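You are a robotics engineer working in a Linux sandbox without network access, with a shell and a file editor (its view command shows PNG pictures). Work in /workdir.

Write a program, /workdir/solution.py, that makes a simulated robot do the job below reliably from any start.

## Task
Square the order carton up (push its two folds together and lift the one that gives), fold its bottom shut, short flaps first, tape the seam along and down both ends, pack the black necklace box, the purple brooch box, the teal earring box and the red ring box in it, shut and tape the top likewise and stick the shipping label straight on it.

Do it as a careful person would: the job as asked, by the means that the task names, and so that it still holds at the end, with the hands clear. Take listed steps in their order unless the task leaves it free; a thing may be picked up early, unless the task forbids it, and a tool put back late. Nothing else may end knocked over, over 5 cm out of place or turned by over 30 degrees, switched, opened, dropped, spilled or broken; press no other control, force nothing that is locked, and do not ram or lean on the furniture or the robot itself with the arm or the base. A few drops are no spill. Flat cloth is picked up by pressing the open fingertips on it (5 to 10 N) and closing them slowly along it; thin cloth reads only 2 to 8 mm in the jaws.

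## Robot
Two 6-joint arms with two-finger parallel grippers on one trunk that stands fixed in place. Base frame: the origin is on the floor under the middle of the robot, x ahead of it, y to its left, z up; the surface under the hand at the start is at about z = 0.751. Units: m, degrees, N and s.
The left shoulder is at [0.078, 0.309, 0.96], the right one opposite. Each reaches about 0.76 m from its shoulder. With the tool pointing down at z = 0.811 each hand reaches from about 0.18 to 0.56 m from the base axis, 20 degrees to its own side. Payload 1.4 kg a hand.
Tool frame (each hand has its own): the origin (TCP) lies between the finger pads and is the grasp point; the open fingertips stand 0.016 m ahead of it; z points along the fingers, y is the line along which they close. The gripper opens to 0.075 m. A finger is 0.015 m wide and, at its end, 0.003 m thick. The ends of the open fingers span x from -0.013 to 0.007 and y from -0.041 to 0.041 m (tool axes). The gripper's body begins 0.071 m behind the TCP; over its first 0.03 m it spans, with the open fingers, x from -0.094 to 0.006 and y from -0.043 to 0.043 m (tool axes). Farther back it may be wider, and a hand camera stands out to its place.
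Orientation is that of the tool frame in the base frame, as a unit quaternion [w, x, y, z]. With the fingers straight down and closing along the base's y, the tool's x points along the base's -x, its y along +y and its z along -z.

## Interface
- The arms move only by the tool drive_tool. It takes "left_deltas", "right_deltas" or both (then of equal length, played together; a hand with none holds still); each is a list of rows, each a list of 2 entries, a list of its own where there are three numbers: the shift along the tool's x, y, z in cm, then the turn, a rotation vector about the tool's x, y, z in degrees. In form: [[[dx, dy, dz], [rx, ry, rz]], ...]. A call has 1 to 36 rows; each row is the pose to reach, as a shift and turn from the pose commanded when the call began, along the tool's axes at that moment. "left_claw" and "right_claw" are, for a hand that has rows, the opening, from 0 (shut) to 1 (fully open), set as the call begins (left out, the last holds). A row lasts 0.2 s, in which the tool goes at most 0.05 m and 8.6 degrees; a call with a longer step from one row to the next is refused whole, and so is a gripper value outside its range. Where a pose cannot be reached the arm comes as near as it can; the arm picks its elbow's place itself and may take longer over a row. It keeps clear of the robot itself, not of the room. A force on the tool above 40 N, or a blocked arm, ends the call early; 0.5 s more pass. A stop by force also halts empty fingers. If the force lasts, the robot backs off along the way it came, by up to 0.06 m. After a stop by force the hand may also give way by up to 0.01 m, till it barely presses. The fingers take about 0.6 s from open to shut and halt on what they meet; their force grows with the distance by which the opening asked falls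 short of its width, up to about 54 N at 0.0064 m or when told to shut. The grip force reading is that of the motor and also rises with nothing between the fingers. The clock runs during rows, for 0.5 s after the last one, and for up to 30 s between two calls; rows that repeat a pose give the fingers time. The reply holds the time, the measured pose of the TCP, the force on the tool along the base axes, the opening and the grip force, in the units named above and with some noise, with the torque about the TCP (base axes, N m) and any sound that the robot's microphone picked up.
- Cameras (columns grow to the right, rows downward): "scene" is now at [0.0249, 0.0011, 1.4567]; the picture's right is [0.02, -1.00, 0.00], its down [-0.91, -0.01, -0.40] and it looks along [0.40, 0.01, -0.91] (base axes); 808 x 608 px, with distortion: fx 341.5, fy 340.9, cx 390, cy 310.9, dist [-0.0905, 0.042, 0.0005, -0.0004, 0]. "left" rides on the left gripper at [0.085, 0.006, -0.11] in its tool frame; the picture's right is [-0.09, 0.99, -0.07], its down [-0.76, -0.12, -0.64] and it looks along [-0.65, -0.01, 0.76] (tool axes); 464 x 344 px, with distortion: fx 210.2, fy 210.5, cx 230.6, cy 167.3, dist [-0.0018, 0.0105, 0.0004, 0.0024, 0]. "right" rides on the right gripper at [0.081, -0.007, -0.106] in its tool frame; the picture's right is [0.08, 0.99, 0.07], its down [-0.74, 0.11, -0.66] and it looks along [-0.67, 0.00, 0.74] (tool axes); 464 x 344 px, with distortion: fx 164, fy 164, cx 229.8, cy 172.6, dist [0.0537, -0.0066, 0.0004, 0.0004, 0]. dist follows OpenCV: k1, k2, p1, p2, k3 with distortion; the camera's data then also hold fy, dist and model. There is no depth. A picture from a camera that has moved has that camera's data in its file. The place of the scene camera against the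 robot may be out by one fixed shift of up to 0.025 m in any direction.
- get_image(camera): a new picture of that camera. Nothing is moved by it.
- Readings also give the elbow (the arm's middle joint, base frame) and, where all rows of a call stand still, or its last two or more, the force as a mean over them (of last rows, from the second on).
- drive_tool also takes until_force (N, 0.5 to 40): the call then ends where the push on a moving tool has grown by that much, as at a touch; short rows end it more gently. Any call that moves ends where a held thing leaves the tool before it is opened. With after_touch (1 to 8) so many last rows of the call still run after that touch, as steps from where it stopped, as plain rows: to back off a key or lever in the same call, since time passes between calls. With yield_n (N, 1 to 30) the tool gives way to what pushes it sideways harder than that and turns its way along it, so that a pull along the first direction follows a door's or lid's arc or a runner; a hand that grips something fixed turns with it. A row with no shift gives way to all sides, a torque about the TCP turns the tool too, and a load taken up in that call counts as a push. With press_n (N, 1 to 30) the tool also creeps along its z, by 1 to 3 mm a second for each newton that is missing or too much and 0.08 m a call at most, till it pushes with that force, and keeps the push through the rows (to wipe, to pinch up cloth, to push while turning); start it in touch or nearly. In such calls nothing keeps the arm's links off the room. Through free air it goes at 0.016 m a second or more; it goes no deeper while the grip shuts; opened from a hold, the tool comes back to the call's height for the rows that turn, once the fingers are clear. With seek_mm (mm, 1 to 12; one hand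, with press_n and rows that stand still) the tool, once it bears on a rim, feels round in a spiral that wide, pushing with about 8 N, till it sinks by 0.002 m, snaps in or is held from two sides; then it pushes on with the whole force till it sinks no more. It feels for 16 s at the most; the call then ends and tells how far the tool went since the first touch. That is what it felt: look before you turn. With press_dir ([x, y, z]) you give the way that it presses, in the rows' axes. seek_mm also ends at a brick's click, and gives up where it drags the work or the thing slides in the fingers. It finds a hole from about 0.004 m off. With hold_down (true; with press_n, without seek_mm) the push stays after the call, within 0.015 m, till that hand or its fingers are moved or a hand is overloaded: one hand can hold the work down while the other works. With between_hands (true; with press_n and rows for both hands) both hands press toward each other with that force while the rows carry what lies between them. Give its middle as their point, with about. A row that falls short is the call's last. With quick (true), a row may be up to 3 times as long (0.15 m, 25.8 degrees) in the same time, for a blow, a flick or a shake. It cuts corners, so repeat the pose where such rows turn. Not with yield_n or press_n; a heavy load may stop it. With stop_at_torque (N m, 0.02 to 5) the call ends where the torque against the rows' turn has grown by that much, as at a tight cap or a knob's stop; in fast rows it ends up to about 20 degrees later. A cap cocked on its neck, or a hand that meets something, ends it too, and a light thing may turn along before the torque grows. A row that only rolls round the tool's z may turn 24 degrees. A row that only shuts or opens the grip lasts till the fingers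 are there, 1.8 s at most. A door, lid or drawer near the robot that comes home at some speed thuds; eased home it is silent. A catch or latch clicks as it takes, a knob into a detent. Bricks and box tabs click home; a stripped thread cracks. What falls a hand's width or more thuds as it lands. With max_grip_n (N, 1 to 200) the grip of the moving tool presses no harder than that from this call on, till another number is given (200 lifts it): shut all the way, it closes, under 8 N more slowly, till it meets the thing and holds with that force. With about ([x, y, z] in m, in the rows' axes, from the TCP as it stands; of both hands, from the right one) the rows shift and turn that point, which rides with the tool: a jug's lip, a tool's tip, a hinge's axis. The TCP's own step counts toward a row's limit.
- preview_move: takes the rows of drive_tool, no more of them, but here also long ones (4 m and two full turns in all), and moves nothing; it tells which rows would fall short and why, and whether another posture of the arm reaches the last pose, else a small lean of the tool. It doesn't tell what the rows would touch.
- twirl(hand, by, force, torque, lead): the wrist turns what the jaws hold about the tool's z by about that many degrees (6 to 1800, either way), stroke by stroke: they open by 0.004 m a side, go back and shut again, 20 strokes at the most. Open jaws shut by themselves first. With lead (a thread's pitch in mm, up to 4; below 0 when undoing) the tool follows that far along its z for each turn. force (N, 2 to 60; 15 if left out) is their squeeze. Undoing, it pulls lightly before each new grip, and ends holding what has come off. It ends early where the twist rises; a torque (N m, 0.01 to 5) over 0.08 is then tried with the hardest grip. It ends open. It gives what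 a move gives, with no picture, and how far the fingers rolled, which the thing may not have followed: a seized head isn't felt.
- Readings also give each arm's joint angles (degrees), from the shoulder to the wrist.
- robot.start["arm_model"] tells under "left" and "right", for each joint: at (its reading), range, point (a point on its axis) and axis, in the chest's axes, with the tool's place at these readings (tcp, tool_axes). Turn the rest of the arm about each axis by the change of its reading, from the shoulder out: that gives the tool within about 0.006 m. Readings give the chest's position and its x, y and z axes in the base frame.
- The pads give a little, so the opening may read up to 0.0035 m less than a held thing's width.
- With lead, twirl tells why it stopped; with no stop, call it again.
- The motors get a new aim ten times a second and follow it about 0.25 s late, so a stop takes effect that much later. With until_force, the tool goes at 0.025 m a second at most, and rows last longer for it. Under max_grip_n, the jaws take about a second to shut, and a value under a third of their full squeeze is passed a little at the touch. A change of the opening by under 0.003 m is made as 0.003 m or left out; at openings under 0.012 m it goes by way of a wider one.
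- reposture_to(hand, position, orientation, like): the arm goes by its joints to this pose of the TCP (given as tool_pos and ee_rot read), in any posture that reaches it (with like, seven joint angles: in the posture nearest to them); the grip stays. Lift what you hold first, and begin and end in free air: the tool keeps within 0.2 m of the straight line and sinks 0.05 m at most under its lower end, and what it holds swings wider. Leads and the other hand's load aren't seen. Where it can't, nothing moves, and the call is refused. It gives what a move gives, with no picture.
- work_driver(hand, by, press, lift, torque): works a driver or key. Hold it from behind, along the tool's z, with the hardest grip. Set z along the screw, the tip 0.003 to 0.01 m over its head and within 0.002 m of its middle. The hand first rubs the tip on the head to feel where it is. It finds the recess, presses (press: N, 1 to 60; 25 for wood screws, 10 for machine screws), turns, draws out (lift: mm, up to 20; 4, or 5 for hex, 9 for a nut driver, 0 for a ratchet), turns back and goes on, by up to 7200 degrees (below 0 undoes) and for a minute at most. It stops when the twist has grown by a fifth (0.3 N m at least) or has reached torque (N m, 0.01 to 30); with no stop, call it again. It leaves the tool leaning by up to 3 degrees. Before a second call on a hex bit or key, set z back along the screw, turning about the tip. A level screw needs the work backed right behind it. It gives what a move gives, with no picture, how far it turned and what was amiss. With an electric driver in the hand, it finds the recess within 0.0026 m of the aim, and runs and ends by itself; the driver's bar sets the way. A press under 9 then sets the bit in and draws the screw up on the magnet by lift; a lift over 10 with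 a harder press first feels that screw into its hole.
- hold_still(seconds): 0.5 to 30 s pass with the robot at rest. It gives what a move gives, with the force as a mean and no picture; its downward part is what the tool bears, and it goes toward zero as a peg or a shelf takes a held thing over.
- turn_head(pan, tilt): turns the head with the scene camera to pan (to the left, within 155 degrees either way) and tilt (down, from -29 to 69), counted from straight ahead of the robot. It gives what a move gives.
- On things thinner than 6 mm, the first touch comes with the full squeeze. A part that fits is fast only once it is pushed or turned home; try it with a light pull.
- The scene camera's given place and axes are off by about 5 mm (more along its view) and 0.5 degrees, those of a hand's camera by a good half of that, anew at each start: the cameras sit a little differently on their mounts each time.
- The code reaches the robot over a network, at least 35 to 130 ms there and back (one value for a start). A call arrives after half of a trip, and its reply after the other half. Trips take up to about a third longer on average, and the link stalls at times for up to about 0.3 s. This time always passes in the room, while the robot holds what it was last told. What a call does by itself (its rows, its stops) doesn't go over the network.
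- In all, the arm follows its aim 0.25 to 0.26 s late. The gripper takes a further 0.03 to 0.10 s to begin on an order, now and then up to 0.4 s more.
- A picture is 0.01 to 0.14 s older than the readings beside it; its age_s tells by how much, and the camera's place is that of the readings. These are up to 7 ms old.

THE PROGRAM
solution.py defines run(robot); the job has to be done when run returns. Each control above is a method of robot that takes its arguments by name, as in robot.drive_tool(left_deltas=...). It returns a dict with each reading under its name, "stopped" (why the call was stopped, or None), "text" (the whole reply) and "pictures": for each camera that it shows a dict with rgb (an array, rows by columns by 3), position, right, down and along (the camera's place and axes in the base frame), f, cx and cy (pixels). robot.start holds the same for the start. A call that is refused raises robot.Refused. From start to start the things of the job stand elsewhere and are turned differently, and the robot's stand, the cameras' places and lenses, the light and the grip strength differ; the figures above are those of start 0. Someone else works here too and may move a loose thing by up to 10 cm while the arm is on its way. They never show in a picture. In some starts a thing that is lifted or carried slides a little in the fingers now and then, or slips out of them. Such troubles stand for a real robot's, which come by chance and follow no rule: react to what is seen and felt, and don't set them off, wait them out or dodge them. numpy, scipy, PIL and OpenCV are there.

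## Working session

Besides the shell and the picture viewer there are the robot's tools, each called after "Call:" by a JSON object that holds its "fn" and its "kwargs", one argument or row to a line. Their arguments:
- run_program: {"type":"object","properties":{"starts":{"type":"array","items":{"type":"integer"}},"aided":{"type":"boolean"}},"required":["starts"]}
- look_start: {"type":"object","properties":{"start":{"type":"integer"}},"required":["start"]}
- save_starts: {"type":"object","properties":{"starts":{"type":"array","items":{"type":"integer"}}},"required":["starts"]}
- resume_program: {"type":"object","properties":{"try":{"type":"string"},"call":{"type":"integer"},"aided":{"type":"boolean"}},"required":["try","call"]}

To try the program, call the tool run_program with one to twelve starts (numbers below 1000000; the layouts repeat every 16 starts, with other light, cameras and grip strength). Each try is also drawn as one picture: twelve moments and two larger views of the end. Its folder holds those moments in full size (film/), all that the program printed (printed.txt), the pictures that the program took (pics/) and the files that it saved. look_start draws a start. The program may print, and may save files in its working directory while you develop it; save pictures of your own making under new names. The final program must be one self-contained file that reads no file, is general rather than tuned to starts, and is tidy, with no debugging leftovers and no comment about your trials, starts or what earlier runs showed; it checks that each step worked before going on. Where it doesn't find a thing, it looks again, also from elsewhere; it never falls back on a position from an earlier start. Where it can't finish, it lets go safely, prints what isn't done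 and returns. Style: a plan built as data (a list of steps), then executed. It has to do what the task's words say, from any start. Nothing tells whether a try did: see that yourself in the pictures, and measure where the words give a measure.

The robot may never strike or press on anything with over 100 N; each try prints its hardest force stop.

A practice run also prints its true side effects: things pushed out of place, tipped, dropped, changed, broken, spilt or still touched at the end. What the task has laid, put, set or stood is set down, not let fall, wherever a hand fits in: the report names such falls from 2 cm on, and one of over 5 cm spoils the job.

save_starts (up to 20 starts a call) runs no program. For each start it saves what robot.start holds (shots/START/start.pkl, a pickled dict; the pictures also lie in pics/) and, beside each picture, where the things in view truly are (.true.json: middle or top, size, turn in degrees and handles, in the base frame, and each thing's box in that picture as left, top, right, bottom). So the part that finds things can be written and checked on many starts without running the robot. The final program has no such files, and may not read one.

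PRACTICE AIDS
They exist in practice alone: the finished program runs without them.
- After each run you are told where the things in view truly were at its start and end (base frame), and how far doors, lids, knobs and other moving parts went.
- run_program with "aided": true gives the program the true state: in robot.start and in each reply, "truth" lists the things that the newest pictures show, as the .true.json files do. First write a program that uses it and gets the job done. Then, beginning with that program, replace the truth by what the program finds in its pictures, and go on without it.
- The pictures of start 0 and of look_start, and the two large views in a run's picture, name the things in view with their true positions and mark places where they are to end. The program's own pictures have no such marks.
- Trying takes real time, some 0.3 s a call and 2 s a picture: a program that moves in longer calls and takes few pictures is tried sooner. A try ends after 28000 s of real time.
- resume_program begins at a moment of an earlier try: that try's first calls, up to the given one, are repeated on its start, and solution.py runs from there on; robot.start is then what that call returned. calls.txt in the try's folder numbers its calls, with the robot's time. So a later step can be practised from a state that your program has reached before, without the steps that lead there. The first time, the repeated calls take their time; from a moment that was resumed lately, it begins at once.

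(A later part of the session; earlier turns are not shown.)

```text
start 4051: the program ran to its end; ended at 801 s after 486 calls; force stops 0; side effects: none; picture: runs/128_start4051/film.png
truly, at the start (base frame, m): order carton middle [0.466, -0.129, 0.746], turned -87.0 degrees; black necklace box middle [0.392, 0.201, 0.759], turned -120.0 degrees; order carton inside top [0.424, -0.131, 0.82], turned -87.0 degrees; purple brooch box middle [0.351, 0.082, 0.761], turned -90.0 degrees; teal earring box middle [0.457, 0.096, 0.76], turned -101.0 degrees; red ring box middle [0.498, 0.204, 0.765], turned -83.0 degrees; shipping label middle [0.595, 0.101, 0.82], turned -95.0 degrees; order carton left bottom flap middle [0.384, -0.101, 0.752], turned to 0.0 degrees (shut 90.0, open 0.0); order carton front bottom flap middle [0.382, -0.133, 0.746], turned to 0.0 degrees (shut 90.0, open 0.0); order carton left wall middle [0.465, -0.097, 0.752], turned to 2.0 degrees (shut 90.0, open 0.0); order carton back bottom flap middle [0.389, -0.278, 0.755], turned to 0.0 degrees (shut 90.0, open 0.0); order carton back wall middle [0.473, -0.274, 0.755], turned to 178.0 degrees (shut 90.0, open 0.0); order carton left top flap middle [0.545, -0.093, 0.752], turned to 0.0 degrees (shut 90.0, open 0.0); order carton front top flap middle [0.55, -0.126, 0.746], turned to 0.0 degrees (shut 90.0, open 0.0); label feeder middle [0.621, 0.099, 0.782], turned -95.0 degrees; order carton back top flap middle [0.557, -0.27, 0.755], turned to 0.0 degrees (shut 90.0, open 0.0)
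truly, at the end (base frame, m): order carton middle [0.407, -0.263, 0.794], turned 134.0 degrees; order carton inside top [0.46, -0.212, 0.752], turned 134.0 degrees; red ring box middle [0.493, -0.27, 0.771], turned 132.0 degrees; shipping label middle [0.438, -0.232, 0.843], turned -137.0 degrees; order carton front top flap middle [0.433, -0.238, 0.841], turned to 90.3 degrees (shut 90.0, open 0.0); flower brooch middle [0.588, 0.503, 0.75], turned -180.0 degrees; order slip middle [0.595, 0.382, 0.745], turned -68.0 degrees; order carton left top flap middle [0.506, -0.262, 0.838], turned to 90.0 degrees (shut 90.0, open 0.0); red tape gun middle [0.552, -0.457, 0.774], turned 37.0 degrees; order carton left wall middle [0.532, -0.288, 0.794], turned to 87.7 degrees (shut 90.0, open 0.0); order carton right top flap middle [0.411, -0.159, 0.838], turned to 90.0 degrees (shut 90.0, open 0.0); bead bracelet middle [0.608, 0.603, 0.751]; order carton back top flap middle [0.484, -0.183, 0.841], turned to 90.3 degrees (shut 90.0, open 0.0)
truly, parts that move: order carton left bottom flap turns from 90 (shut) to 0 (open) degrees: 0 at the start, 0 to 164.3 on the way, 89.9 at the end; order carton front bottom flap turns from 90 (shut) to 0 (open) degrees: 0 at the start, -0.7 to 90.4 on the way, 90.1 at the end; order carton left wall turns from 90 (shut) to 0 (open) degrees: 2 at the start, 2 to 135 on the way, 87.7 at the end; order carton back bottom flap turns from 90 (shut) to 0 (open) degrees: 0 at the start, -7.7 to 90.3 on the way, 90.1 at the end; order carton back wall turns from 90 (shut) to 0 (open) degrees: 178 at the start, 45 to 178 on the way, 92.3 at the end; order carton left top flap turns from 90 (shut) to 0 (open) degrees: 0 at the start, -0.4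 to 128.5 on the way, 90 at the end; order carton front top flap turns from 90 (shut) to 0 (open) degrees: 0 at the start, -0.5 to 90.3 on the way, 90.3 at the end; order carton back top flap turns from 90 (shut) to 0 (open) degrees: 0 at the start, -2 to 90.3 on the way, 90.3 at the end
The order is packed, taped and labelled.

start 4068: the program ran to its end; ended at 912 s after 524 calls; force stops 0; side effects: none; picture: runs/128_start4068/film.png
truly, at the start (base frame, m): order carton middle [0.477, -0.191, 0.746], turned -85.0 degrees; black necklace box middle [0.321, 0.123, 0.758], turned 115.0 degrees; order carton inside top [0.435, -0.195, 0.82], turned -85.0 degrees; purple brooch box middle [0.253, 0.003, 0.76], turned 168.0 degrees; teal earring box middle [0.393, 0.051, 0.759], turned -87.0 degrees; red ring box middle [0.445, 0.149, 0.764], turned -36.0 degrees; shipping label middle [0.531, 0.06, 0.82], turned -84.0 degrees; order carton left bottom flap middle [0.393, -0.166, 0.752], turned to 0.0 degrees (shut 90.0, open 0.0); order carton front bottom flap middle [0.393, -0.199, 0.746], turned to 0.0 degrees (shut 90.0, open 0.0); order carton left wall middle [0.474, -0.159, 0.752], turned to 2.0 degrees (shut 90.0, open 0.0); label feeder middle [0.557, 0.063, 0.782], turned -84.0 degrees; order carton back bottom flap middle [0.407, -0.343, 0.754], turned to 0.0 degrees (shut 90.0, open 0.0); order carton left top flap middle [0.554, -0.151, 0.752], turned to 0.0 degrees (shut 90.0, open 0.0); order slip middle [0.482, 0.333, 0.745], turned -69.0 degrees; order carton back wall middle [0.491, -0.335, 0.754], turned to 178.0 degrees (shut 90.0, open 0.0); order carton front top flap middle [0.56, -0.183, 0.746], turned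 to 0.0 degrees (shut 90.0, open 0.0)
truly, at the end (base frame, m): order carton middle [0.399, -0.265, 0.793], turned 133.0 degrees; order carton inside top [0.453, -0.214, 0.751], turned 133.0 degrees; red ring box middle [0.489, -0.273, 0.771], turned 132.0 degrees; shipping label middle [0.437, -0.232, 0.842], turned -136.0 degrees; flower brooch middle [0.46, 0.455, 0.749], turned -174.0 degrees; order slip middle [0.482, 0.333, 0.745], turned -69.0 degrees; bead bracelet middle [0.469, 0.557, 0.751]; red tape gun middle [0.5, -0.515, 0.773], turned 27.0 degrees; order carton front top flap middle [0.426, -0.24, 0.841], turned to 90.3 degrees (shut 90.0, open 0.0); gift box lid middle [0.589, 0.464, 0.771], turned -171.0 degrees; gift box middle [0.589, 0.464, 0.759], turned -171.0 degrees; order carton left top flap middle [0.499, -0.264, 0.837], turned to 90.0 degrees (shut 90.0, open 0.0); hang tag middle [0.603, 0.34, 0.745], turned -79.0 degrees; order carton left wall middle [0.525, -0.29, 0.793], turned to 87.9 degrees (shut 90.0, open 0.0); paid stamp middle [0.607, 0.581, 0.78], turned -84.0 degrees; order carton front bottom flap middle [0.426, -0.24, 0.746], turned to 90.0 degrees (shut 90.0, open 0.0)
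truly, parts that move: order carton left bottom flap turns from 90 (shut) to 0 (open) degrees: 0 at the start, 0 to 163.4 on the way, 89.9 at the end; order carton front bottom flap turns from 90 (shut) to 0 (open) degrees: 0 at the start, -0.1 to 90.4 on the way, 90 at the end; order carton left wall turns from 90 (shut) to 0 (open) degrees: 2 at the start, 2 to 135 on the way, 87.9 at the end; order carton back bottom flap turns from 90 (shut) to 0 (open) degrees: 0 at the start, -5.7 to 90.3 on the way, 90 at the end; order carton left top flap turns from 90 (shut) to 0 (open) degrees: 0 at the start, 0 to 128.6 on the way, 90 at the end; order carton back wall turns from 90 (shut) to 0 (open) degrees: 178 at the start, 45 to 178 on the way, 92.1 at the end; order carton front top flap turns from 90 (shut) to 0 (open) degrees: 0 at the start, -7.3 to 90.3 on the way, 90.3 at the end; eyelet press lever turns from 0 (shut) to 50 (open) degrees: -0 at the start, -0 to -0 on the way, -0 at the end
The order is packed, taped and labelled.

start 4085: the program ran to its end; ended at 881 s after 538 calls; force stops 0; side effects: none; picture: runs/128_start4085/film.png
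truly, at the start (base frame, m): order carton middle [0.475, -0.264, 0.758], turned -75.0 degrees; black necklace box middle [0.454, 0.093, 0.771], turned 178.0 degrees; order carton inside top [0.435, -0.275, 0.832], turned -75.0 degrees; purple brooch box middle [0.391, -0.053, 0.773], turned -123.0 degrees; teal earring box middle [0.516, -0.046, 0.772], turned -81.0 degrees; red ring box middle [0.558, 0.049, 0.777], turned -83.0 degrees; shipping label middle [0.644, -0.043, 0.832], turned -112.0 degrees; order carton left bottom flap middle [0.389, -0.253, 0.764], turned to 0.0 degrees (shut 90.0, open 0.0); order carton front bottom flap middle [0.394, -0.286, 0.758], turned to 0.0 degrees (shut 90.0, open 0.0); order carton left wall middle [0.467, -0.232, 0.764], turned to 2.0 degrees (shut 90.0, open 0.0); order carton back bottom flap middle [0.432, -0.426, 0.767], turned to 0.0 degrees (shut 90.0, open 0.0); order carton back wall middle [0.513, -0.404, 0.767], turned to 178.0 degrees (shut 90.0, open 0.0); order carton left top flap middle [0.545, -0.211, 0.764], turned to 0.0 degrees (shut 90.0, open 0.0); order carton front top flap middle [0.557, -0.242, 0.758], turned to 0.0 degrees (shut 90.0, open 0.0); order carton back top flap middle [0.594, -0.382, 0.767], turned to 0.0 degrees (shut 90.0, open 0.0); flower brooch middle [0.652, 0.35, 0.761], turned 176.0 degrees
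truly, at the end (base frame, m): order carton middle [0.401, -0.263, 0.805], turned 133.0 degrees; red ring box middle [0.488, -0.269, 0.783], turned 131.0 degrees; shipping label middle [0.438, -0.232, 0.854], turned -137.0 degrees; order carton front top flap middle [0.428, -0.238, 0.853], turned to 90.3 degrees (shut 90.0, open 0.0); red tape gun middle [0.522, -0.597, 0.786], turned 22.0 degrees; order carton left top flap middle [0.503, -0.264, 0.85], turned to 90.0 degrees (shut 90.0, open 0.0); order carton left wall middle [0.528, -0.291, 0.805], turned to 90.1 degrees (shut 90.0, open 0.0); order carton right top flap middle [0.407, -0.162, 0.85], turned to 90.0 degrees (shut 90.0, open 0.0); order carton back top flap middle [0.483, -0.188, 0.853], turned to 90.3 degrees (shut 90.0, open 0.0); flower brooch middle [0.652, 0.35, 0.761], turned 176.0 degrees; bead bracelet middle [0.678, 0.449, 0.763]; order carton right wall middle [0.383, -0.135, 0.805], turned to 90.1 degrees (shut 90.0, open 0.0)
truly, parts that move: order carton left bottom flap turns from 90 (shut) to 0 (open) degrees: 0 at the start, 0 to 164.6 on the way, 89.8 at the end; order carton front bottom flap turns from 90 (shut) to 0 (open) degrees: 0 at the start, -3.9 to 90.4 on the way, 90.1 at the end; order carton left wall turns from 90 (shut) to 0 (open) degrees: 2 at the start, 2 to 135 on the way, 90.1 at the end; order carton back bottom flap turns from 90 (shut) to 0 (open) degrees: 0 at the start, -6 to 90.3 on the way, 90.1 at the end; order carton back wall turns from 90 (shut) to 0 (open) degrees: 178 at the start, 45 to 178 on the way, 89.9 at the end; order carton left top flap turns from 90 (shut) to 0 (open) degrees: 0 at the start, -0.1 to 128.2 on the way, 90 at the end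; order carton front top flap turns from 90 (shut) to 0 (open) degrees: 0 at the start, -1.1 to 90.3 on the way, 90.3 at the end; order carton back top flap turns from 90 (shut) to 0 (open) degrees: 0 at the start, -3.1 to 90.3 on the way, 90.3 at the end
The order is packed, taped and labelled.

start 4102: the program ran to its end; ended at 834 s after 507 calls; force stops 0; side effects: none; picture: runs/128_start4102/film.png
truly, at the start (base frame, m): order carton middle [0.486, -0.188, 0.757], turned -92.0 degrees; black necklace box middle [0.434, 0.191, 0.77], turned -96.0 degrees; order carton inside top [0.443, -0.186, 0.831], turned -92.0 degrees; purple brooch box middle [0.436, 0.056, 0.772], turned -122.0 degrees; teal earring box middle [0.528, 0.078, 0.771], turned -124.0 degrees; red ring box middle [0.557, 0.179, 0.776], turned -98.0 degrees; shipping label middle [0.682, 0.064, 0.831], turned -100.0 degrees; order carton left bottom flap middle [0.406, -0.152, 0.763], turned to 0.0 degrees (shut 90.0, open 0.0); order carton front bottom flap middle [0.401, -0.185, 0.757], turned to 0.0 degrees (shut 90.0, open 0.0); order carton left wall middle [0.487, -0.155, 0.763], turned to 2.0 degrees (shut 90.0, open 0.0); order carton back bottom flap middle [0.396, -0.329, 0.766], turned to 0.0 degrees (shut 90.0, open 0.0); order carton back wall middle [0.48, -0.333, 0.766], turned to 178.0 degrees (shut 90.0, open 0.0); order carton left top flap middle [0.567, -0.158, 0.763], turned to 0.0 degrees (shut 90.0, open 0.0); order carton front top flap middle [0.57, -0.191, 0.757], turned to 0.0 degrees (shut 90.0, open 0.0); order carton back top flap middle [0.564, -0.336, 0.766], turned to 0.0 degrees (shut 90.0, open 0.0)
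truly, at the end (base frame, m): order carton middle [0.404, -0.261, 0.805], turned 134.0 degrees; order carton inside top [0.457, -0.21, 0.762], turned 134.0 degrees; red ring box middle [0.491, -0.268, 0.782], turned 134.0 degrees; shipping label middle [0.437, -0.227, 0.854], turned -136.0 degrees; order carton front top flap middle [0.43, -0.236, 0.852], turned to 90.3 degrees (shut 90.0, open 0.0); red tape gun middle [0.519, -0.512, 0.785], turned 33.0 degrees; order carton left top flap middle [0.502, -0.259, 0.849], turned to 90.0 degrees (shut 90.0, open 0.0); order carton left wall middle [0.529, -0.284, 0.805], turned to 87.3 degrees (shut 90.0, open 0.0); order carton right top flap middle [0.407, -0.156, 0.849], turned to 90.0 degrees (shut 90.0, open 0.0); order carton back top flap middle [0.479, -0.179, 0.852], turned to 90.3 degrees (shut 90.0, open 0.0); flower brooch middle [0.667, 0.463, 0.76], turned 175.0 degrees; order slip middle [0.663, 0.34, 0.756], turned -87.0 degrees
truly, parts that move: order carton left bottom flap turns from 90 (shut) to 0 (open) degrees: 0 at the start, 0 to 165.5 on the way, 89.8 at the end; order carton front bottom flap turns from 90 (shut) to 0 (open) degrees: 0 at the start, -3.4 to 90.4 on the way, 90.1 at the end; order carton left wall turns from 90 (shut) to 0 (open) degrees: 2 at the start, 2 to 135 on the way, 87.3 at the end; order carton back bottom flap turns from 90 (shut) to 0 (open) degrees: 0 at the start, -6.6 to 90.3 on the way, 90 at the end; order carton back wall turns from 90 (shut) to 0 (open) degrees: 178 at the start, 45 to 178 on the way, 92.7 at the end; order carton left top flap turns from 90 (shut) to 0 (open) degrees: 0 at the start, -0.2 to 128.5 on the way, 90 at the end; order carton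 front top flap turns from 90 (shut) to 0 (open) degrees: 0 at the start, -1.1 to 90.4 on the way, 90.3 at the end; order carton back top flap turns from 90 (shut) to 0 (open) degrees: 0 at the start, -3.2 to 90.3 on the way, 90.3 at the end
The order is packed, taped and labelled.

start 4119: the program ran to its end; ended at 941 s after 553 calls; force stops 0; side effects: none; picture: runs/128_start4119/film.png
truly, at the start (base frame, m): order carton middle [0.462, -0.236, 0.755], turned -105.0 degrees; black necklace box middle [0.317, 0.195, 0.767], turned -85.0 degrees; order carton inside top [0.421, -0.225, 0.829], turned -105.0 degrees; purple brooch box middle [0.315, 0.069, 0.769], turned -83.0 degrees; teal earring box middle [0.455, 0.046, 0.768], turned -87.0 degrees; red ring box middle [0.437, 0.135, 0.773], turned -79.0 degrees; shipping label middle [0.57, 0.08, 0.829], turned -85.0 degrees; order carton left bottom flap middle [0.392, -0.183, 0.761], turned to 0.0 degrees (shut 90.0, open 0.0); order carton front bottom flap middle [0.381, -0.214, 0.755], turned to 0.0 degrees (shut 90.0, open 0.0); order carton back bottom flap middle [0.342, -0.353, 0.763], turned to 0.0 degrees (shut 90.0, open 0.0); order carton left wall middle [0.47, -0.204, 0.761], turned to 2.0 degrees (shut 90.0, open 0.0); order carton back wall middle [0.423, -0.376, 0.763], turned to 178.0 degrees (shut 90.0, open 0.0); flower brooch middle [0.506, 0.476, 0.758], turned -175.0 degrees; order carton left top flap middle [0.548, -0.226, 0.761], turned to 0.0 degrees (shut 90.0, open 0.0); order carton front top flap middle [0.543, -0.258, 0.755], turned to 0.0 degrees (shut 90.0, open 0.0); order slip middle [0.523, 0.356, 0.754], turned -37.0 degrees
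truly, at the end (base frame, m): order carton middle [0.402, -0.269, 0.802], turned 134.0 degrees; red ring box middle [0.49, -0.272, 0.78], turned 45.0 degrees; shipping label middle [0.441, -0.239, 0.851], turned -135.0 degrees; flower brooch middle [0.506, 0.476, 0.758], turned -175.0 degrees; order slip middle [0.523, 0.356, 0.754], turned -37.0 degrees; order carton front top flap middle [0.429, -0.243, 0.85], turned to 90.3 degrees (shut 90.0, open 0.0); bead bracelet middle [0.517, 0.577, 0.759]; order carton left top flap middle [0.501, -0.266, 0.846], turned to 90.0 degrees (shut 90.0, open 0.0); red tape gun middle [0.554, -0.494, 0.782], turned 15.0 degrees; gift box lid middle [0.636, 0.482, 0.78], turned -172.0 degrees; order carton left wall middle [0.528, -0.291, 0.802], turned to 87.3 degrees (shut 90.0, open 0.0); gift box middle [0.636, 0.482, 0.768], turned -172.0 degrees; order carton right top flap middle [0.405, -0.164, 0.846], turned to 90.0 degrees (shut 90.0, open 0.0); order carton back top flap middle [0.477, -0.186, 0.85], turned to 90.3 degrees (shut 90.0, open 0.0); hang tag middle [0.647, 0.358, 0.754], turned -80.0 degrees; order carton right wall middle [0.378, -0.139, 0.802], turned to 87.3 degrees (shut 90.0, open 0.0)
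truly, parts that move: order carton left bottom flap turns from 90 (shut) to 0 (open) degrees: 0 at the start, 0 to 163 on the way, 89.9 at the end; order carton front bottom flap turns from 90 (shut) to 0 (open) degrees: 0 at the start, -6.4 to 90.4 on the way, 90 at the end; order carton back bottom flap turns from 90 (shut) to 0 (open) degrees: 0 at the start, -6.8 to 90.3 on the way, 90 at the end; order carton left wall turns from 90 (shut) to 0 (open) degrees: 2 at the start, 2 to 135 on the way, 87.3 at the end; order carton back wall turns from 90 (shut) to 0 (open) degrees: 178 at the start, 45 to 178 on the way, 92.7 at the end; order carton left top flap turns from 90 (shut) to 0 (open) degrees: 0 at the start, -0.3 to 128.6 on the way, 90 at the end; order carton front top flap turns from 90 (shut) to 0 (open) degrees: 0 at the start, -0.9 to 90.3 on the way, 90.3 at the end; order carton back top flap turns from 90 (shut) to 0 (open) degrees: 0 at the start, -1.9 to 90.3 on the way, 90.3 at the end
The order is packed, taped and labelled.

start 4136: the program ran to its end; ended at 840 s after 497 calls; force stops 0; side effects: none; picture: runs/128_start4136/film.png
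truly, at the start (base frame, m): black necklace box middle [0.324, 0.234, 0.769], turned 12.0 degrees; order carton inside top [0.322, -0.15, 0.831], turned -109.0 degrees; purple brooch box middle [0.278, 0.08, 0.771], turned -103.0 degrees; teal earring box middle [0.394, 0.107, 0.77], turned -87.0 degrees; red ring box middle [0.402, 0.187, 0.775], turned -79.0 degrees; shipping label middle [0.527, 0.104, 0.83], turned -89.0 degrees; order carton left bottom flap middle [0.297, -0.106, 0.763], turned to 0.0 degrees (shut 90.0, open 0.0); order carton front bottom flap middle [0.283, -0.136, 0.757], turned to 0.0 degrees (shut 90.0, open 0.0); order carton left wall middle [0.373, -0.133, 0.763], turned to 2.0 degrees (shut 90.0, open 0.0); order carton back bottom flap middle [0.235, -0.273, 0.765], turned to 0.0 degrees (shut 90.0, open 0.0); order carton left top flap middle [0.449, -0.159, 0.763], turned to 0.0 degrees (shut 90.0, open 0.0); order carton front top flap middle [0.442, -0.191, 0.757], turned to 0.0 degrees (shut 90.0, open 0.0); order carton back wall middle [0.314, -0.3, 0.765], turned to 178.0 degrees (shut 90.0, open 0.0); order carton back top flap middle [0.394, -0.328, 0.765], turned to 0.0 degrees (shut 90.0, open 0.0); flower brooch middle [0.481, 0.504, 0.76], turned -178.0 degrees; order slip middle [0.487, 0.38, 0.755], turned -99.0 degrees
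truly, at the end (base frame, m): order carton middle [0.398, -0.265, 0.804], turned 133.0 degrees; red ring box middle [0.485, -0.272, 0.781], turned 131.0 degrees; shipping label middle [0.438, -0.234, 0.853], turned -137.0 degrees; order slip middle [0.487, 0.38, 0.755], turned -99.0 degrees; flower brooch middle [0.481, 0.504, 0.76], turned -178.0 degrees; red tape gun middle [0.492, -0.465, 0.784], turned 32.0 degrees; order carton front top flap middle [0.425, -0.24, 0.851], turned to 90.3 degrees (shut 90.0, open 0.0); bead bracelet middle [0.497, 0.604, 0.761]; order carton left top flap middle [0.497, -0.264, 0.848], turned to 90.0 degrees (shut 90.0, open 0.0); gift box lid middle [0.611, 0.504, 0.782], turned -175.0 degrees; gift box middle [0.611, 0.504, 0.77], turned -175.0 degrees; hang tag middle [0.616, 0.379, 0.755], turned -83.0 degrees; order carton left wall middle [0.523, -0.29, 0.804], turned to 87.3 degrees (shut 90.0, open 0.0); order carton front bottom flap middle [0.425, -0.24, 0.757], turned to 90.0 degrees (shut 90.0, open 0.0); order carton right top flap middle [0.403, -0.16, 0.848], turned to 90.0 degrees (shut 90.0, open 0.0); order carton back top flap middle [0.475, -0.184, 0.851], turned to 90.3 degrees (shut 90.0, open 0.0)
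truly, parts that move: order carton left bottom flap turns from 90 (shut) to 0 (open) degrees: 0 at the start, -0.5 to 165.3 on the way, 89.9 at the end; order carton front bottom flap turns from 90 (shut) to 0 (open) degrees: 0 at the start, -0.9 to 90.4 on the way, 90 at the end; order carton left wall turns from 90 (shut) to 0 (open) degrees: 2 at the start, 2 to 135 on the way, 87.3 at the end; order carton back bottom flap turns from 90 (shut) to 0 (open) degrees: 0 at the start, -7.4 to 90.3 on the way, 90.1 at the end; order carton left top flap turns from 90 (shut) to 0 (open) degrees: 0 at the start, -0.4 to 128.5 on the way, 90 at the end; order carton front top flap turns from 90 (shut) to 0 (open) degrees: 0 at the start, -3.3 to 90.3 on the way, 90.3 at the end; order carton back wall turns from 90 (shut) to 0 (open) degrees: 178 at the start, 45 to 178 on the way, 92.7 at the end; order carton back top flap turns from 90 (shut) to 0 (open) degrees: 0 at the start, -3.6 to 90.3 on the way, 90.3 at the end
The order is packed, taped and labelled.

start 4155: the program ran to its end; ended at 906 s after 532 calls; force stops 0; side effects: none; picture: runs/128_start4155/film.png
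truly, at the start (base frame, m): black necklace box middle [0.503, 0.251, 0.767], turned 124.0 degrees; order carton inside top [0.503, -0.051, 0.829], turned -135.0 degrees; purple brooch box middle [0.437, 0.13, 0.769], turned 19.0 degrees; teal earring box middle [0.532, 0.101, 0.768], turned -110.0 degrees; red ring box middle [0.6, 0.167, 0.773], turned -106.0 degrees; shipping label middle [0.689, 0.094, 0.828], turned -95.0 degrees; order carton back bottom flap middle [0.371, -0.123, 0.763], turned to 0.0 degrees (shut 90.0, open 0.0); order carton right bottom flap middle [0.35, -0.149, 0.757], turned to -0.0 degrees (shut 90.0, open 0.0); order carton back wall middle [0.431, -0.183, 0.763], turned to 178.0 degrees (shut 90.0, open 0.0); order carton front bottom flap middle [0.474, -0.021, 0.755], turned to 0.0 degrees (shut 90.0, open 0.0); order carton back top flap middle [0.49, -0.242, 0.763], turned to 0.0 degrees (shut 90.0, open 0.0); order carton left bottom flap middle [0.499, 0.0, 0.761], turned to 0.0 degrees (shut 90.0, open 0.0); order carton left wall middle [0.556, -0.057, 0.761], turned to 2.0 degrees (shut 90.0, open 0.0); order carton front top flap middle [0.593, -0.14, 0.755], turned to 0.0 degrees (shut 90.0, open 0.0); order carton left top flap middle [0.613, -0.115, 0.761], turned to 0.0 degrees (shut 90.0, open 0.0)
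truly, at the end (base frame, m): order carton middle [0.415, -0.267, 0.802], turned 134.0 degrees; red ring box middle [0.5, -0.269, 0.779], turned 44.0 degrees; shipping label middle [0.447, -0.234, 0.851], turned -137.0 degrees; order carton front top flap middle [0.441, -0.242, 0.849], turned to 90.3 degrees (shut 90.0, open 0.0); order carton left top flap middle [0.513, -0.265, 0.846], turned to 90.0 degrees (shut 90.0, open 0.0); red tape gun middle [0.541, -0.44, 0.782], turned 15.0 degrees; order carton left wall middle [0.54, -0.29, 0.802], turned to 87.3 degrees (shut 90.0, open 0.0); order carton front bottom flap middle [0.441, -0.242, 0.755], turned to 90.0 degrees (shut 90.0, open 0.0); order carton right top flap middle [0.418, -0.162, 0.846], turned to 90.0 degrees (shut 90.0, open 0.0); order carton back top flap middle [0.49, -0.185, 0.849], turned to 90.3 degrees (shut 90.0, open 0.0)
truly, parts that move: order carton back bottom flap turns from 90 (shut) to 0 (open) degrees: 0 at the start, -4 to 90.3 on the way, 90 at the end; order carton right bottom flap turns from 90 (shut) to 0 (open) degrees: -0 at the start, -0.1 to 166.2 on the way, 89.7 at the end; order carton back wall turns from 90 (shut) to 0 (open) degrees: 178 at the start, 45 to 178 on the way, 92.7 at the end; order carton front bottom flap turns from 90 (shut) to 0 (open) degrees: 0 at the start, -0.7 to 90.4 on the way, 90 at the end; order carton back top flap turns from 90 (shut) to 0 (open) degrees: 0 at the start, -3.5 to 90.3 on the way, 90.3 at the end; order carton left bottom flap turns from 90 (shut) to 0 (open) degrees: 0 at the start, 0 to 164.5 on the way, 89.7 at the end; order carton left wall turns from 90 (shut) to 0 (open) degrees: 2 at the start, 2 to 135 on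 the way, 87.3 at the end; order carton front top flap turns from 90 (shut) to 0 (open) degrees: 0 at the start, -1.1 to 90.4 on the way, 90.3 at the end
The order is packed, taped and labelled.

start 4173: the program ran to its end; ended at 813 s after 496 calls; force stops 0; side effects: none; picture: runs/128_start4173/film.png
truly, at the start (base frame, m): order carton middle [0.472, -0.062, 0.75], turned -109.0 degrees; black necklace box middle [0.342, 0.292, 0.762], turned 154.0 degrees; order carton inside top [0.433, -0.049, 0.824], turned -109.0 degrees; purple brooch box middle [0.351, 0.146, 0.764], turned -119.0 degrees; teal earring box middle [0.481, 0.152, 0.763], turned -81.0 degrees; red ring box middle [0.465, 0.256, 0.768], turned -65.0 degrees; shipping label middle [0.593, 0.178, 0.824], turned -82.0 degrees; order carton back bottom flap middle [0.347, -0.173, 0.758], turned to 0.0 degrees (shut 90.0, open 0.0); order carton front bottom flap middle [0.393, -0.036, 0.75], turned to 0.0 degrees (shut 90.0, open 0.0); order carton back wall middle [0.426, -0.2, 0.758], turned to 178.0 degrees (shut 90.0, open 0.0); order carton left bottom flap middle [0.406, -0.006, 0.756], turned to 0.0 degrees (shut 90.0, open 0.0); order carton left wall middle [0.483, -0.032, 0.756], turned to 2.0 degrees (shut 90.0, open 0.0); order carton back top flap middle [0.506, -0.227, 0.758], turned to 0.0 degrees (shut 90.0, open 0.0); order carton front top flap middle [0.552, -0.089, 0.75], turned to 0.0 degrees (shut 90.0, open 0.0); order carton left top flap middle [0.559, -0.057, 0.756], turned to 0.0 degrees (shut 90.0, open 0.0); flower brooch middle [0.537, 0.578, 0.753], turned -173.0 degrees
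truly, at the end (base frame, m): order carton middle [0.41, -0.272, 0.797], turned 135.0 degrees; red ring box middle [0.497, -0.275, 0.775], turned 135.0 degrees; shipping label middle [0.447, -0.239, 0.846], turned -135.0 degrees; order carton front top flap middle [0.436, -0.246, 0.845], turned to 90.3 degrees (shut 90.0, open 0.0); order slip middle [0.563, 0.462, 0.749], turned -134.0 degrees; flower brooch middle [0.537, 0.578, 0.753], turned -173.0 degrees; order carton left top flap middle [0.51, -0.269, 0.841], turned to 90.0 degrees (shut 90.0, open 0.0); order carton right top flap middle [0.413, -0.168, 0.841], turned to 90.0 degrees (shut 90.0, open 0.0); order carton left wall middle [0.537, -0.294, 0.797], turned to 88.2 degrees (shut 90.0, open 0.0); order carton back top flap middle [0.486, -0.191, 0.845], turned to 90.3 degrees (shut 90.0, open 0.0); bead bracelet middle [0.546, 0.68, 0.755]; order carton right wall middle [0.386, -0.143, 0.797], turned to 88.2 degrees (shut 90.0, open 0.0); red tape gun middle [0.607, -0.403, 0.777], turned 10.0 degrees
truly, parts that move: order carton back bottom flap turns from 90 (shut) to 0 (open) degrees: 0 at the start, -8.1 to 90.3 on the way, 90.1 at the end; order carton front bottom flap turns from 90 (shut) to 0 (open) degrees: 0 at the start, -1.7 to 90.4 on the way, 90.1 at the end; order carton back wall turns from 90 (shut) to 0 (open) degrees: 178 at the start, 45 to 178 on the way, 91.8 at the end; order carton left bottom flap turns from 90 (shut) to 0 (open) degrees: 0 at the start, 0 to 162.4 on the way, 89.8 at the end; order carton left wall turns from 90 (shut) to 0 (open) degrees: 2 at the start, 2 to 135 on the way, 88.2 at the end; order carton back top flap turns from 90 (shut) to 0 (open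) degrees: 0 at the start, -1.9 to 90.3 on the way, 90.3 at the end; order carton front top flap turns from 90 (shut) to 0 (open) degrees: 0 at the start, -1.2 to 90.3 on the way, 90.3 at the end; order carton left top flap turns from 90 (shut) to 0 (open) degrees: 0 at the start, -0.3 to 128.5 on the way, 90 at the end
The order is packed, taped and labelled.

start 4190: the program ran to its end; ended at 838 s after 497 calls; force stops 0; side effects: none; picture: runs/128_start4190/film.png
truly, at the start (base frame, m): order carton middle [0.486, -0.214, 0.757], turned -106.0 degrees; black necklace box middle [0.437, 0.129, 0.77], turned 14.0 degrees; order carton inside top [0.446, -0.202, 0.831], turned -106.0 degrees; purple brooch box middle [0.405, 0.022, 0.772], turned -95.0 degrees; teal earring box middle [0.542, 0.036, 0.771], turned -88.0 degrees; red ring box middle [0.607, 0.113, 0.776], turned -99.0 degrees; shipping label middle [0.685, -0.004, 0.831], turned -90.0 degrees; order carton front bottom flap middle [0.405, -0.191, 0.757], turned to 0.0 degrees (shut 90.0, open 0.0); order carton left bottom flap middle [0.417, -0.161, 0.763], turned to 0.0 degrees (shut 90.0, open 0.0); order carton back bottom flap middle [0.366, -0.331, 0.766], turned to 0.0 degrees (shut 90.0, open 0.0); order carton left wall middle [0.495, -0.182, 0.763], turned to 2.0 degrees (shut 90.0, open 0.0); order carton back wall middle [0.447, -0.353, 0.766], turned to 178.0 degrees (shut 90.0, open 0.0); order carton left top flap middle [0.573, -0.204, 0.763], turned to 0.0 degrees (shut 90.0, open 0.0); order carton front top flap middle [0.568, -0.236, 0.757], turned to 0.0 degrees (shut 90.0, open 0.0); order carton back top flap middle [0.528, -0.376, 0.766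], turned to 0.0 degrees (shut 90.0, open 0.0)
truly, at the end (base frame, m): order carton middle [0.416, -0.265, 0.805], turned 133.0 degrees; red ring box middle [0.501, -0.27, 0.782], turned -46.0 degrees; shipping label middle [0.448, -0.231, 0.854], turned -137.0 degrees; order carton front top flap middle [0.443, -0.24, 0.852], turned to 90.3 degrees (shut 90.0, open 0.0); red tape gun middle [0.533, -0.558, 0.785], turned 0.0 degrees; order carton left top flap middle [0.514, -0.264, 0.849], turned to 90.0 degrees (shut 90.0, open 0.0); order carton left wall middle [0.541, -0.29, 0.805], turned to 87.3 degrees (shut 90.0, open 0.0); order carton right top flap middle [0.421, -0.16, 0.849], turned to 90.0 degrees (shut 90.0, open 0.0); order carton back top flap middle [0.493, -0.184, 0.852], turned to 90.3 degrees (shut 90.0, open 0.0); order carton right wall middle [0.395, -0.134, 0.805], turned to 87.3 degrees (shut 90.0, open 0.0)
truly, parts that move: order carton front bottom flap turns from 90 (shut) to 0 (open) degrees: 0 at the start, -0.9 to 90.3 on the way, 90.1 at the end; order carton left bottom flap turns from 90 (shut) to 0 (open) degrees: 0 at the start, 0 to 165.2 on the way, 89.8 at the end; order carton back bottom flap turns from 90 (shut) to 0 (open) degrees: 0 at the start, -11.8 to 90.3 on the way, 90.1 at the end; order carton left wall turns from 90 (shut) to 0 (open) degrees: 2 at the start, 2 to 135 on the way, 87.3 at the end; order carton back wall turns from 90 (shut) to 0 (open) degrees: 178 at the start, 45 to 178 on the way, 92.7 at the end; order carton left top flap turns from 90 (shut) to 0 (open) degrees: 0 at the start, -0.3 to 128.5 on the way, 90 at the end; order carton front top flap turns from 90 (shut) to 0 (open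) degrees: 0 at the start, -0.8 to 90.4 on the way, 90.3 at the end; order carton back top flap turns from 90 (shut) to 0 (open) degrees: 0 at the start, -1.9 to 90.3 on the way, 90.3 at the end
The order is packed, taped and labelled.
```

```bash
cd /workdir; cmp solution.py dev/final_128.txt && echo is128; ls runs/128_start4034/pics | grep png | tail -75 | tr '\n' ' '; echo; sed -n 120,160p runs/128_start4034/calls.txt | tr '\n' ';'; echo; sed -n 1356,1443p solution.py; sed -n 1789,1830p solution.py
```

```text
is128
000_left.png 000_right.png 000_scene.png 004_left.png 005_right.png 009_left.png 010_right.png 013_left.png 014_right.png 018_left.png 019_right.png 022_left.png 023_right.png 027_left.png 028_right.png 031_left.png 032_right.png 035_left.png 036_right.png 040_left.png 041_right.png 043_scene.png 044_scene.png 045_scene.png 046_scene.png 047_scene.png 048_scene.png 049_scene.png 050_scene.png 055_left.png 066_scene.png 068_left.png 080_scene.png 083_scene.png 088_scene.png 091_scene.png 096_scene.png 100_scene.png 117_scene.png 120_scene.png 129_scene.png 133_scene.png 150_scene.png 151_scene.png 154_right.png 159_left.png 161_scene.png 164_scene.png 175_scene.png 176_scene.png 179_right.png 184_left.png 187_scene.png 188_scene.png 191_right.png 195_left.png 199_scene.png 200_scene.png 203_right.png 207_left.png 211_scene.png 212_scene.png 215_right.png 219_left.png 223_scene.png 224_scene.png 227_right.png 231_left.png 
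120 193.5 s drive_tool;121 194.9 s drive_tool;122 196.1 s drive_tool;123 197.0 s drive_tool;124 198.2 s drive_tool;125 200.0 s drive_tool;126 204.2 s drive_tool;127 204.2 s get_image;128 205.2 s get_image;129 210.0 s drive_tool;130 210.7 s drive_tool;131 210.8 s get_image;132 213.8 s drive_tool;133 217.8 s drive_tool;134 218.6 s drive_tool;135 218.7 s get_image;136 221.3 s drive_tool;137 222.8 s get_image;138 230.6 s drive_tool;139 233.1 s drive_tool;140 233.1 s get_image;141 234.6 s hold_still;142 235.8 s drive_tool;143 237.6 s drive_tool;144 238.8 s drive_tool;145 239.9 s drive_tool;146 240.9 s drive_tool;147 242.1 s drive_tool;148 244.2 s drive_tool;149 248.1 s drive_tool;150 248.1 s get_image;151 249.0 s get_image;152 253.3 s drive_tool;153 254.1 s drive_tool;154 254.1 s get_image;155 257.2 s drive_tool;156 261.7 s drive_tool;157 262.4 s drive_tool;158 262.5 s get_image;159 265.5 s drive_tool;160 267.3 s hold_still;
def tints(view, flat):
    """The colours of the card and of the table round it."""
    rings = view.project(flat.p + circle(np.array([0.09, 0.24]), 0))
    return np.median(sample(view.planes, rings)[..., 1:], 0) + [[0.04, 0.06], [0, 0]]


def taped(view, carton, colours):
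    """How much of the middle line of the carton's top has the tape's colour."""
    top = carton.lid + FLAP * Z * (carton.flaps[0].max() < 15)
    seam = top + np.array(list(product(np.linspace(-0.095, 0.095, 13), (-0.012, 0.012), [0]))) @ carton.R.T
    return np.mean(sample(view.planes, view.project(seam))[:, 2] > colours[0, 1] + 0.2) * (carton.R[2, 2] > 0.9)


def find_carton(view, guess, colours):
    """Fit a guess to the card's patch in the picture, then to its edges, and try the bent flaps at all angles."""
    card, table = (np.linalg.norm((view.planes[::2, ::2, 1:] - tint) @ TINT_MEASURE, axis=2) for tint in colours)
    likely, marks = np.clip(np.minimum(2.2 - card, table - card), -0.6, 1), edge_marks(guess.blocks(), 0.005)
    loose = (guess.flaps[0] > 15) & np.tile([True, guess.flaps[0, ::2].min() < 45], 2)
    skew = 6.0 if guess.flaps.max() < 45 else 0.5

    def fitting(carton):
        surprise = np.minimum(np.abs(carton.flaps - guess.flaps), 30).sum() / 4
        return np.sum(agreement(view, carton.blocks(), marks) - 0.5) + covered(view, likely, carton.blocks()) / 20 - surprise

    carton = guess
    for spread in np.outer([1, 0.25], [0.03, 0.03, 8, skew]):
        x, _ = tune(lambda x: (likely.size - covered(view, likely, carton.shifted(np.pad(x, (0, 4))).blocks())) / 40, np.zeros(4), spread, 7, 20)
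        carton = carton.shifted(np.pad(x, (0, 4)))
    _, carton = fit_edges(view, carton.shifted, [0.01, 0.01, 4, skew] + [0.2] * 4, (6, 5, 4, 3))
    if taped(view, carton, colours) > 0.25:
        return fit_edges(view, carton.folded(90, 90, 90, 90).shifted, [0.005, 0.005, 2, 2] + [0.2] * 4, (3, 2, 2)) if loose.any() else (0, carton)
    for side in np.flatnonzero(loose):
        angles = range(45 if guess.flaps[0, ::2].min() > 80 else 0, 103, 3)
        carton = max((carton.folded(*np.where(np.arange(4) == side, angle, carton.flaps[0])) for angle in angles), key=fitting)
    return fit_edges(view, carton.shifted, [0.005, 0.005, 2, 2, *np.where(carton.flaps[0] < 15, 0.7, 0.2)], (3, 2, 2))


# ---------------------------------------------------------------- looking

EYE = np.array([0.083, 0, -0.108])


def look_down_on(job, hand, spot):
    """A hand's picture of a spot from above."""
    arm, blocks = job.arm[hand], job.room.blocks()

    def cost(q):
        p, R = pose = arm.true_pose(q, 0)
        sight = spot - p - R @ EYE
        return (2 * job.room.squeeze({hand: pose}, FULL_GAP, blocks, 0.04) + np.sum((sight / 0.1 + 3.3 * Z) ** 2)
                + np.sum(((unit(sight) @ R - turn(Y, -18) @ Z) / 0.15) ** 2))

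    job.go(hand, arm.true_pose(tune(cost, arm.USUAL, [35, 20, 25, 30, 25, 50], 12, 40)[0], 0), FULL_GAP)
    job.rig.grip({hand: arm.claw})
    view = job.look(hand)
    job.park(hand)
    return view


def see(job, name, find, enough, near, camera="scene"):
    """Find a thing with a camera; failing that, with the free hands out of the way, and then with their cameras."""
    def views():
        yield job.look(camera)
        for hand in free:
            job.park(hand)
        yield job.look()
        for hand in free:
            with suppress(Trouble):
                yield look_down_on(job, hand, near * LEVEL + job.room.level * Z)

    free = [h for h in HANDS[::1 if near[1] > 0 else -1] if h not in job.room.carried and not job.arm[h].push.any()]
    for view in views():
        score, thing = find(view)
        if score > enough:
            return thing
    raise Trouble(f"the {name} is not to be seen")


def see_carton(job):
    """The carton as it should be by now; failing that, as it was last seen."""
    def find(view):
        found = find_carton(view, job.carton, job.tints)
        return found if found[0] > 0.5 and not job.troubles else best([found, find_carton(view, job.things["carton"], job.tints)])

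    job.expect(job.note("carton", see(job, "carton", find, 0.42, job.carton.p)))
    follow_the_rest(job)
    return job.carton

def is_square(job):
    return job.carton.R[2, 2] > 0.9 and abs(job.carton.skew - 89) < 6


def square_carton(job):
    """Each hand takes a short flap, and they shear the walls so far past square that they spring back to it."""
    room, far, blocks = job.room, SHEARED, job.room.blocks(["carton"])

    def awkward(place):
        square = job.carton.sheared(90).moved(*place)
        return 4 * job.crowding(square, want=0.022) + sum(room.squeeze(short_fingers(square, TUCKING, a), 0, blocks) for a in (0, 145))

    goal, _ = tune(awkward, FOR_SQUARING, [0.015, 0.025, 8], 6, 20)
    for _ in range(4):
        c = job.carton
        if is_square(job):
            return

        def state(x, s):
            keys = [[c.skew, *c.place, *x[:2]], [far, *x[8:], *x[:2] + x[2:4]], [90, *goal, *x[:2] + x[4:6]]]
            skew, *place, yaw, left, right = (np.interp(s, [0, 1, 2], values) for values in np.transpose(keys))
            return Carton([*place, c.p[2]], turn(Z, yaw), skew), {"left": (3, -1, left, x[6]), "right": (1, 1, right, x[7])}

        def hands(x, s, up=0.0):
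            m, grips = state(x, s)
            return {h: flap_pinch(m, *grip, up) for h, grip in grips.items()}

        def cost(x):
            return (sum(room.squeeze(hands(x, s, up), up, blocks) for s, up in ((0, 0.045), (0.5, 0.012), (1, 0.012), (2, 0.04)))
                    + 3 * sum(job.crowding(state(x, s)[0], want=0.02) for s in (0.5, 1, 1.5)))

        x, _ = tune(cost, [45, 28, 0, 0, 0, 0, 0, 0, *goal + [0, 0, 100 - far]], [12, 12, 6, 6, 6, 6, 0.008, 0.008, 0.02, 0.025, 12], 8, 24)
        for hand in HANDS:
            job.go(hand, hands(x, 0, 0.045)[hand], 0.04)
        check_unmoved(job)
        job.move(hands(x, 0), step=0.02)
        job.pinch(*HANDS)
        job.move([hands(x, s, 0.012) for s in np.linspace(0, 1, 14)], step=0.02)
        job.move([hands(x, s, 0.012) for s in np.linspace(1, 2, 9)[1:]] + [hands(x, 2)], step=0.02)
        job.jaws(HANDS, 0.024)
        job.move(hands(x, 2, 0.04))
        job.expect(state(x, 2)[0])
```

```bash
cd /workdir && python3 -c "
from PIL import Image, ImageDraw
fs=['runs/128_start4034/pics/%s_scene.png'%n for n in ('129','150','161','164','175','176')]
m=Image.new('RGB',(3*560,2*480))
for k,f in enumerate(fs):
    i=Image.open(f).convert('RGB').crop((290,130,640,430)).resize((560,480),Image.LANCZOS)
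    ImageDraw.Draw(i).text((5,5),f[5:],fill=(0,0,255))
    m.paste(i,((k%3)*560,(k//3)*480))
m.save('v/f4034.png')
"; sed -n 1830,1836p solution.py; sed -n 1454,1473p solution.py; sed -n 1565,1580p solution.py; grep -n "^def " dev/lib.py; grep -n "def expect" -A12 solution.py
```

```text
        job.expect(state(x, 2)[0])
        job.park()
        skew = see_carton(job).skew
        far = np.clip(far + 90 - skew if (far > 90) == (skew < 90) else 180 - far + skew - 90, 20, 160)
    raise Trouble("the carton does not stay square")


def follow_the_rest(job):
    """Keep track of the boxes and the gun as far as the last picture shows them."""
    for name, thing in job.things.items():
        if name in BOXES and name in job.room.things:
            score, box = find_on_table(job, job.view, name, thing.size, thing.p, 0.11)
            if score > 2 and np.linalg.norm(box.p - thing.p) > 0.01:
                job.note(name, box)
    if "gun" in job.room.things:
        score, gun = find_gun(job.view, job.things["gun"].p * LEVEL + job.room.level * Z, 0.11)
        if score > 0.85 and np.linalg.norm(gun.p - job.things["gun"].p) > 0.01:
            note_gun(job, gun)


def check_unmoved(job):
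    """With the hands near it, the carton should still be where it was."""
    there, carton = find_carton(job.look(), job.carton, job.tints)
    here, _ = fit_edges(job.view, job.carton.shifted, [0.002, 0.002, 1, 1] + [0.5] * 4, (2, 2))
    check(gulf(carton.place, job.carton.place) < 0.01 or there < here + 0.06, "the carton has been moved")




def knows_all_things(job):
    return all(name in job.things for name in BOXES)


def look_again(job):
    if knows_all_things(job):
        see_carton(job)
        see_gun(job)


# ---------------------------------------------------------------- squaring the carton up and turning it over

FLAT, FLAT_GYRATION = (LENGTH + WIDTH, DEPTH + 2 * FLAP), 0.1
OPENING = [0, 20, 12, 0.02, 56, 18, 5, -0.055], [0.01, 12, 12, 0.02, 8, 6, 5, 0.012]
5:def draw(im, view, segs, col=(0,255,0), sc=1):
9:def big(view, sc=1):
11:def sheet(ims, cols, name):
18:def loop(P): return [(P[i],P[(i+1)%len(P)]) for i in range(len(P))]
19:def truth_of(s):
25:def load(f): return pickle.load(open(f,'rb'))
26:def rundir(n): return '/workdir/runs/%03d_start%d'%n if isinstance(n,tuple) else glob.glob('/workdir/runs/%03d_*'%n)[0]
27:def SV(k): return (60+k%16//8,16+k%16)
28:def loadview(run,name):
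39:def viewnames(run): return sorted((os.path.basename(f)[:-4] for f in glob.glob(rundir(run)+'/[0-9]*[lrs].pkl')),key=lambda s:int(s[:-1]))
40:def loadcalls(run):
49:def ortho(v, o, e1, e2, r1, r2, res=0.0003):
1171:    def expect(self, carton):
1172-        self.carton = carton
1173-        self.room.things["carton"] = carton.blocks()
1174-        return carton
1175-
1176-    def note(self, name, thing):
1177-        self.things[name] = thing
1178-        self.room.things[name] = thing.blocks()
1179-        return thing
1180-
1181-    def crowding(self, thing, name="carton", want=0.03):
1182-        """How near a thing would come to the others: 0 with room to spare, 4 in touch."""
1183-        shell = filled(thing.blocks(), 0.04)
```

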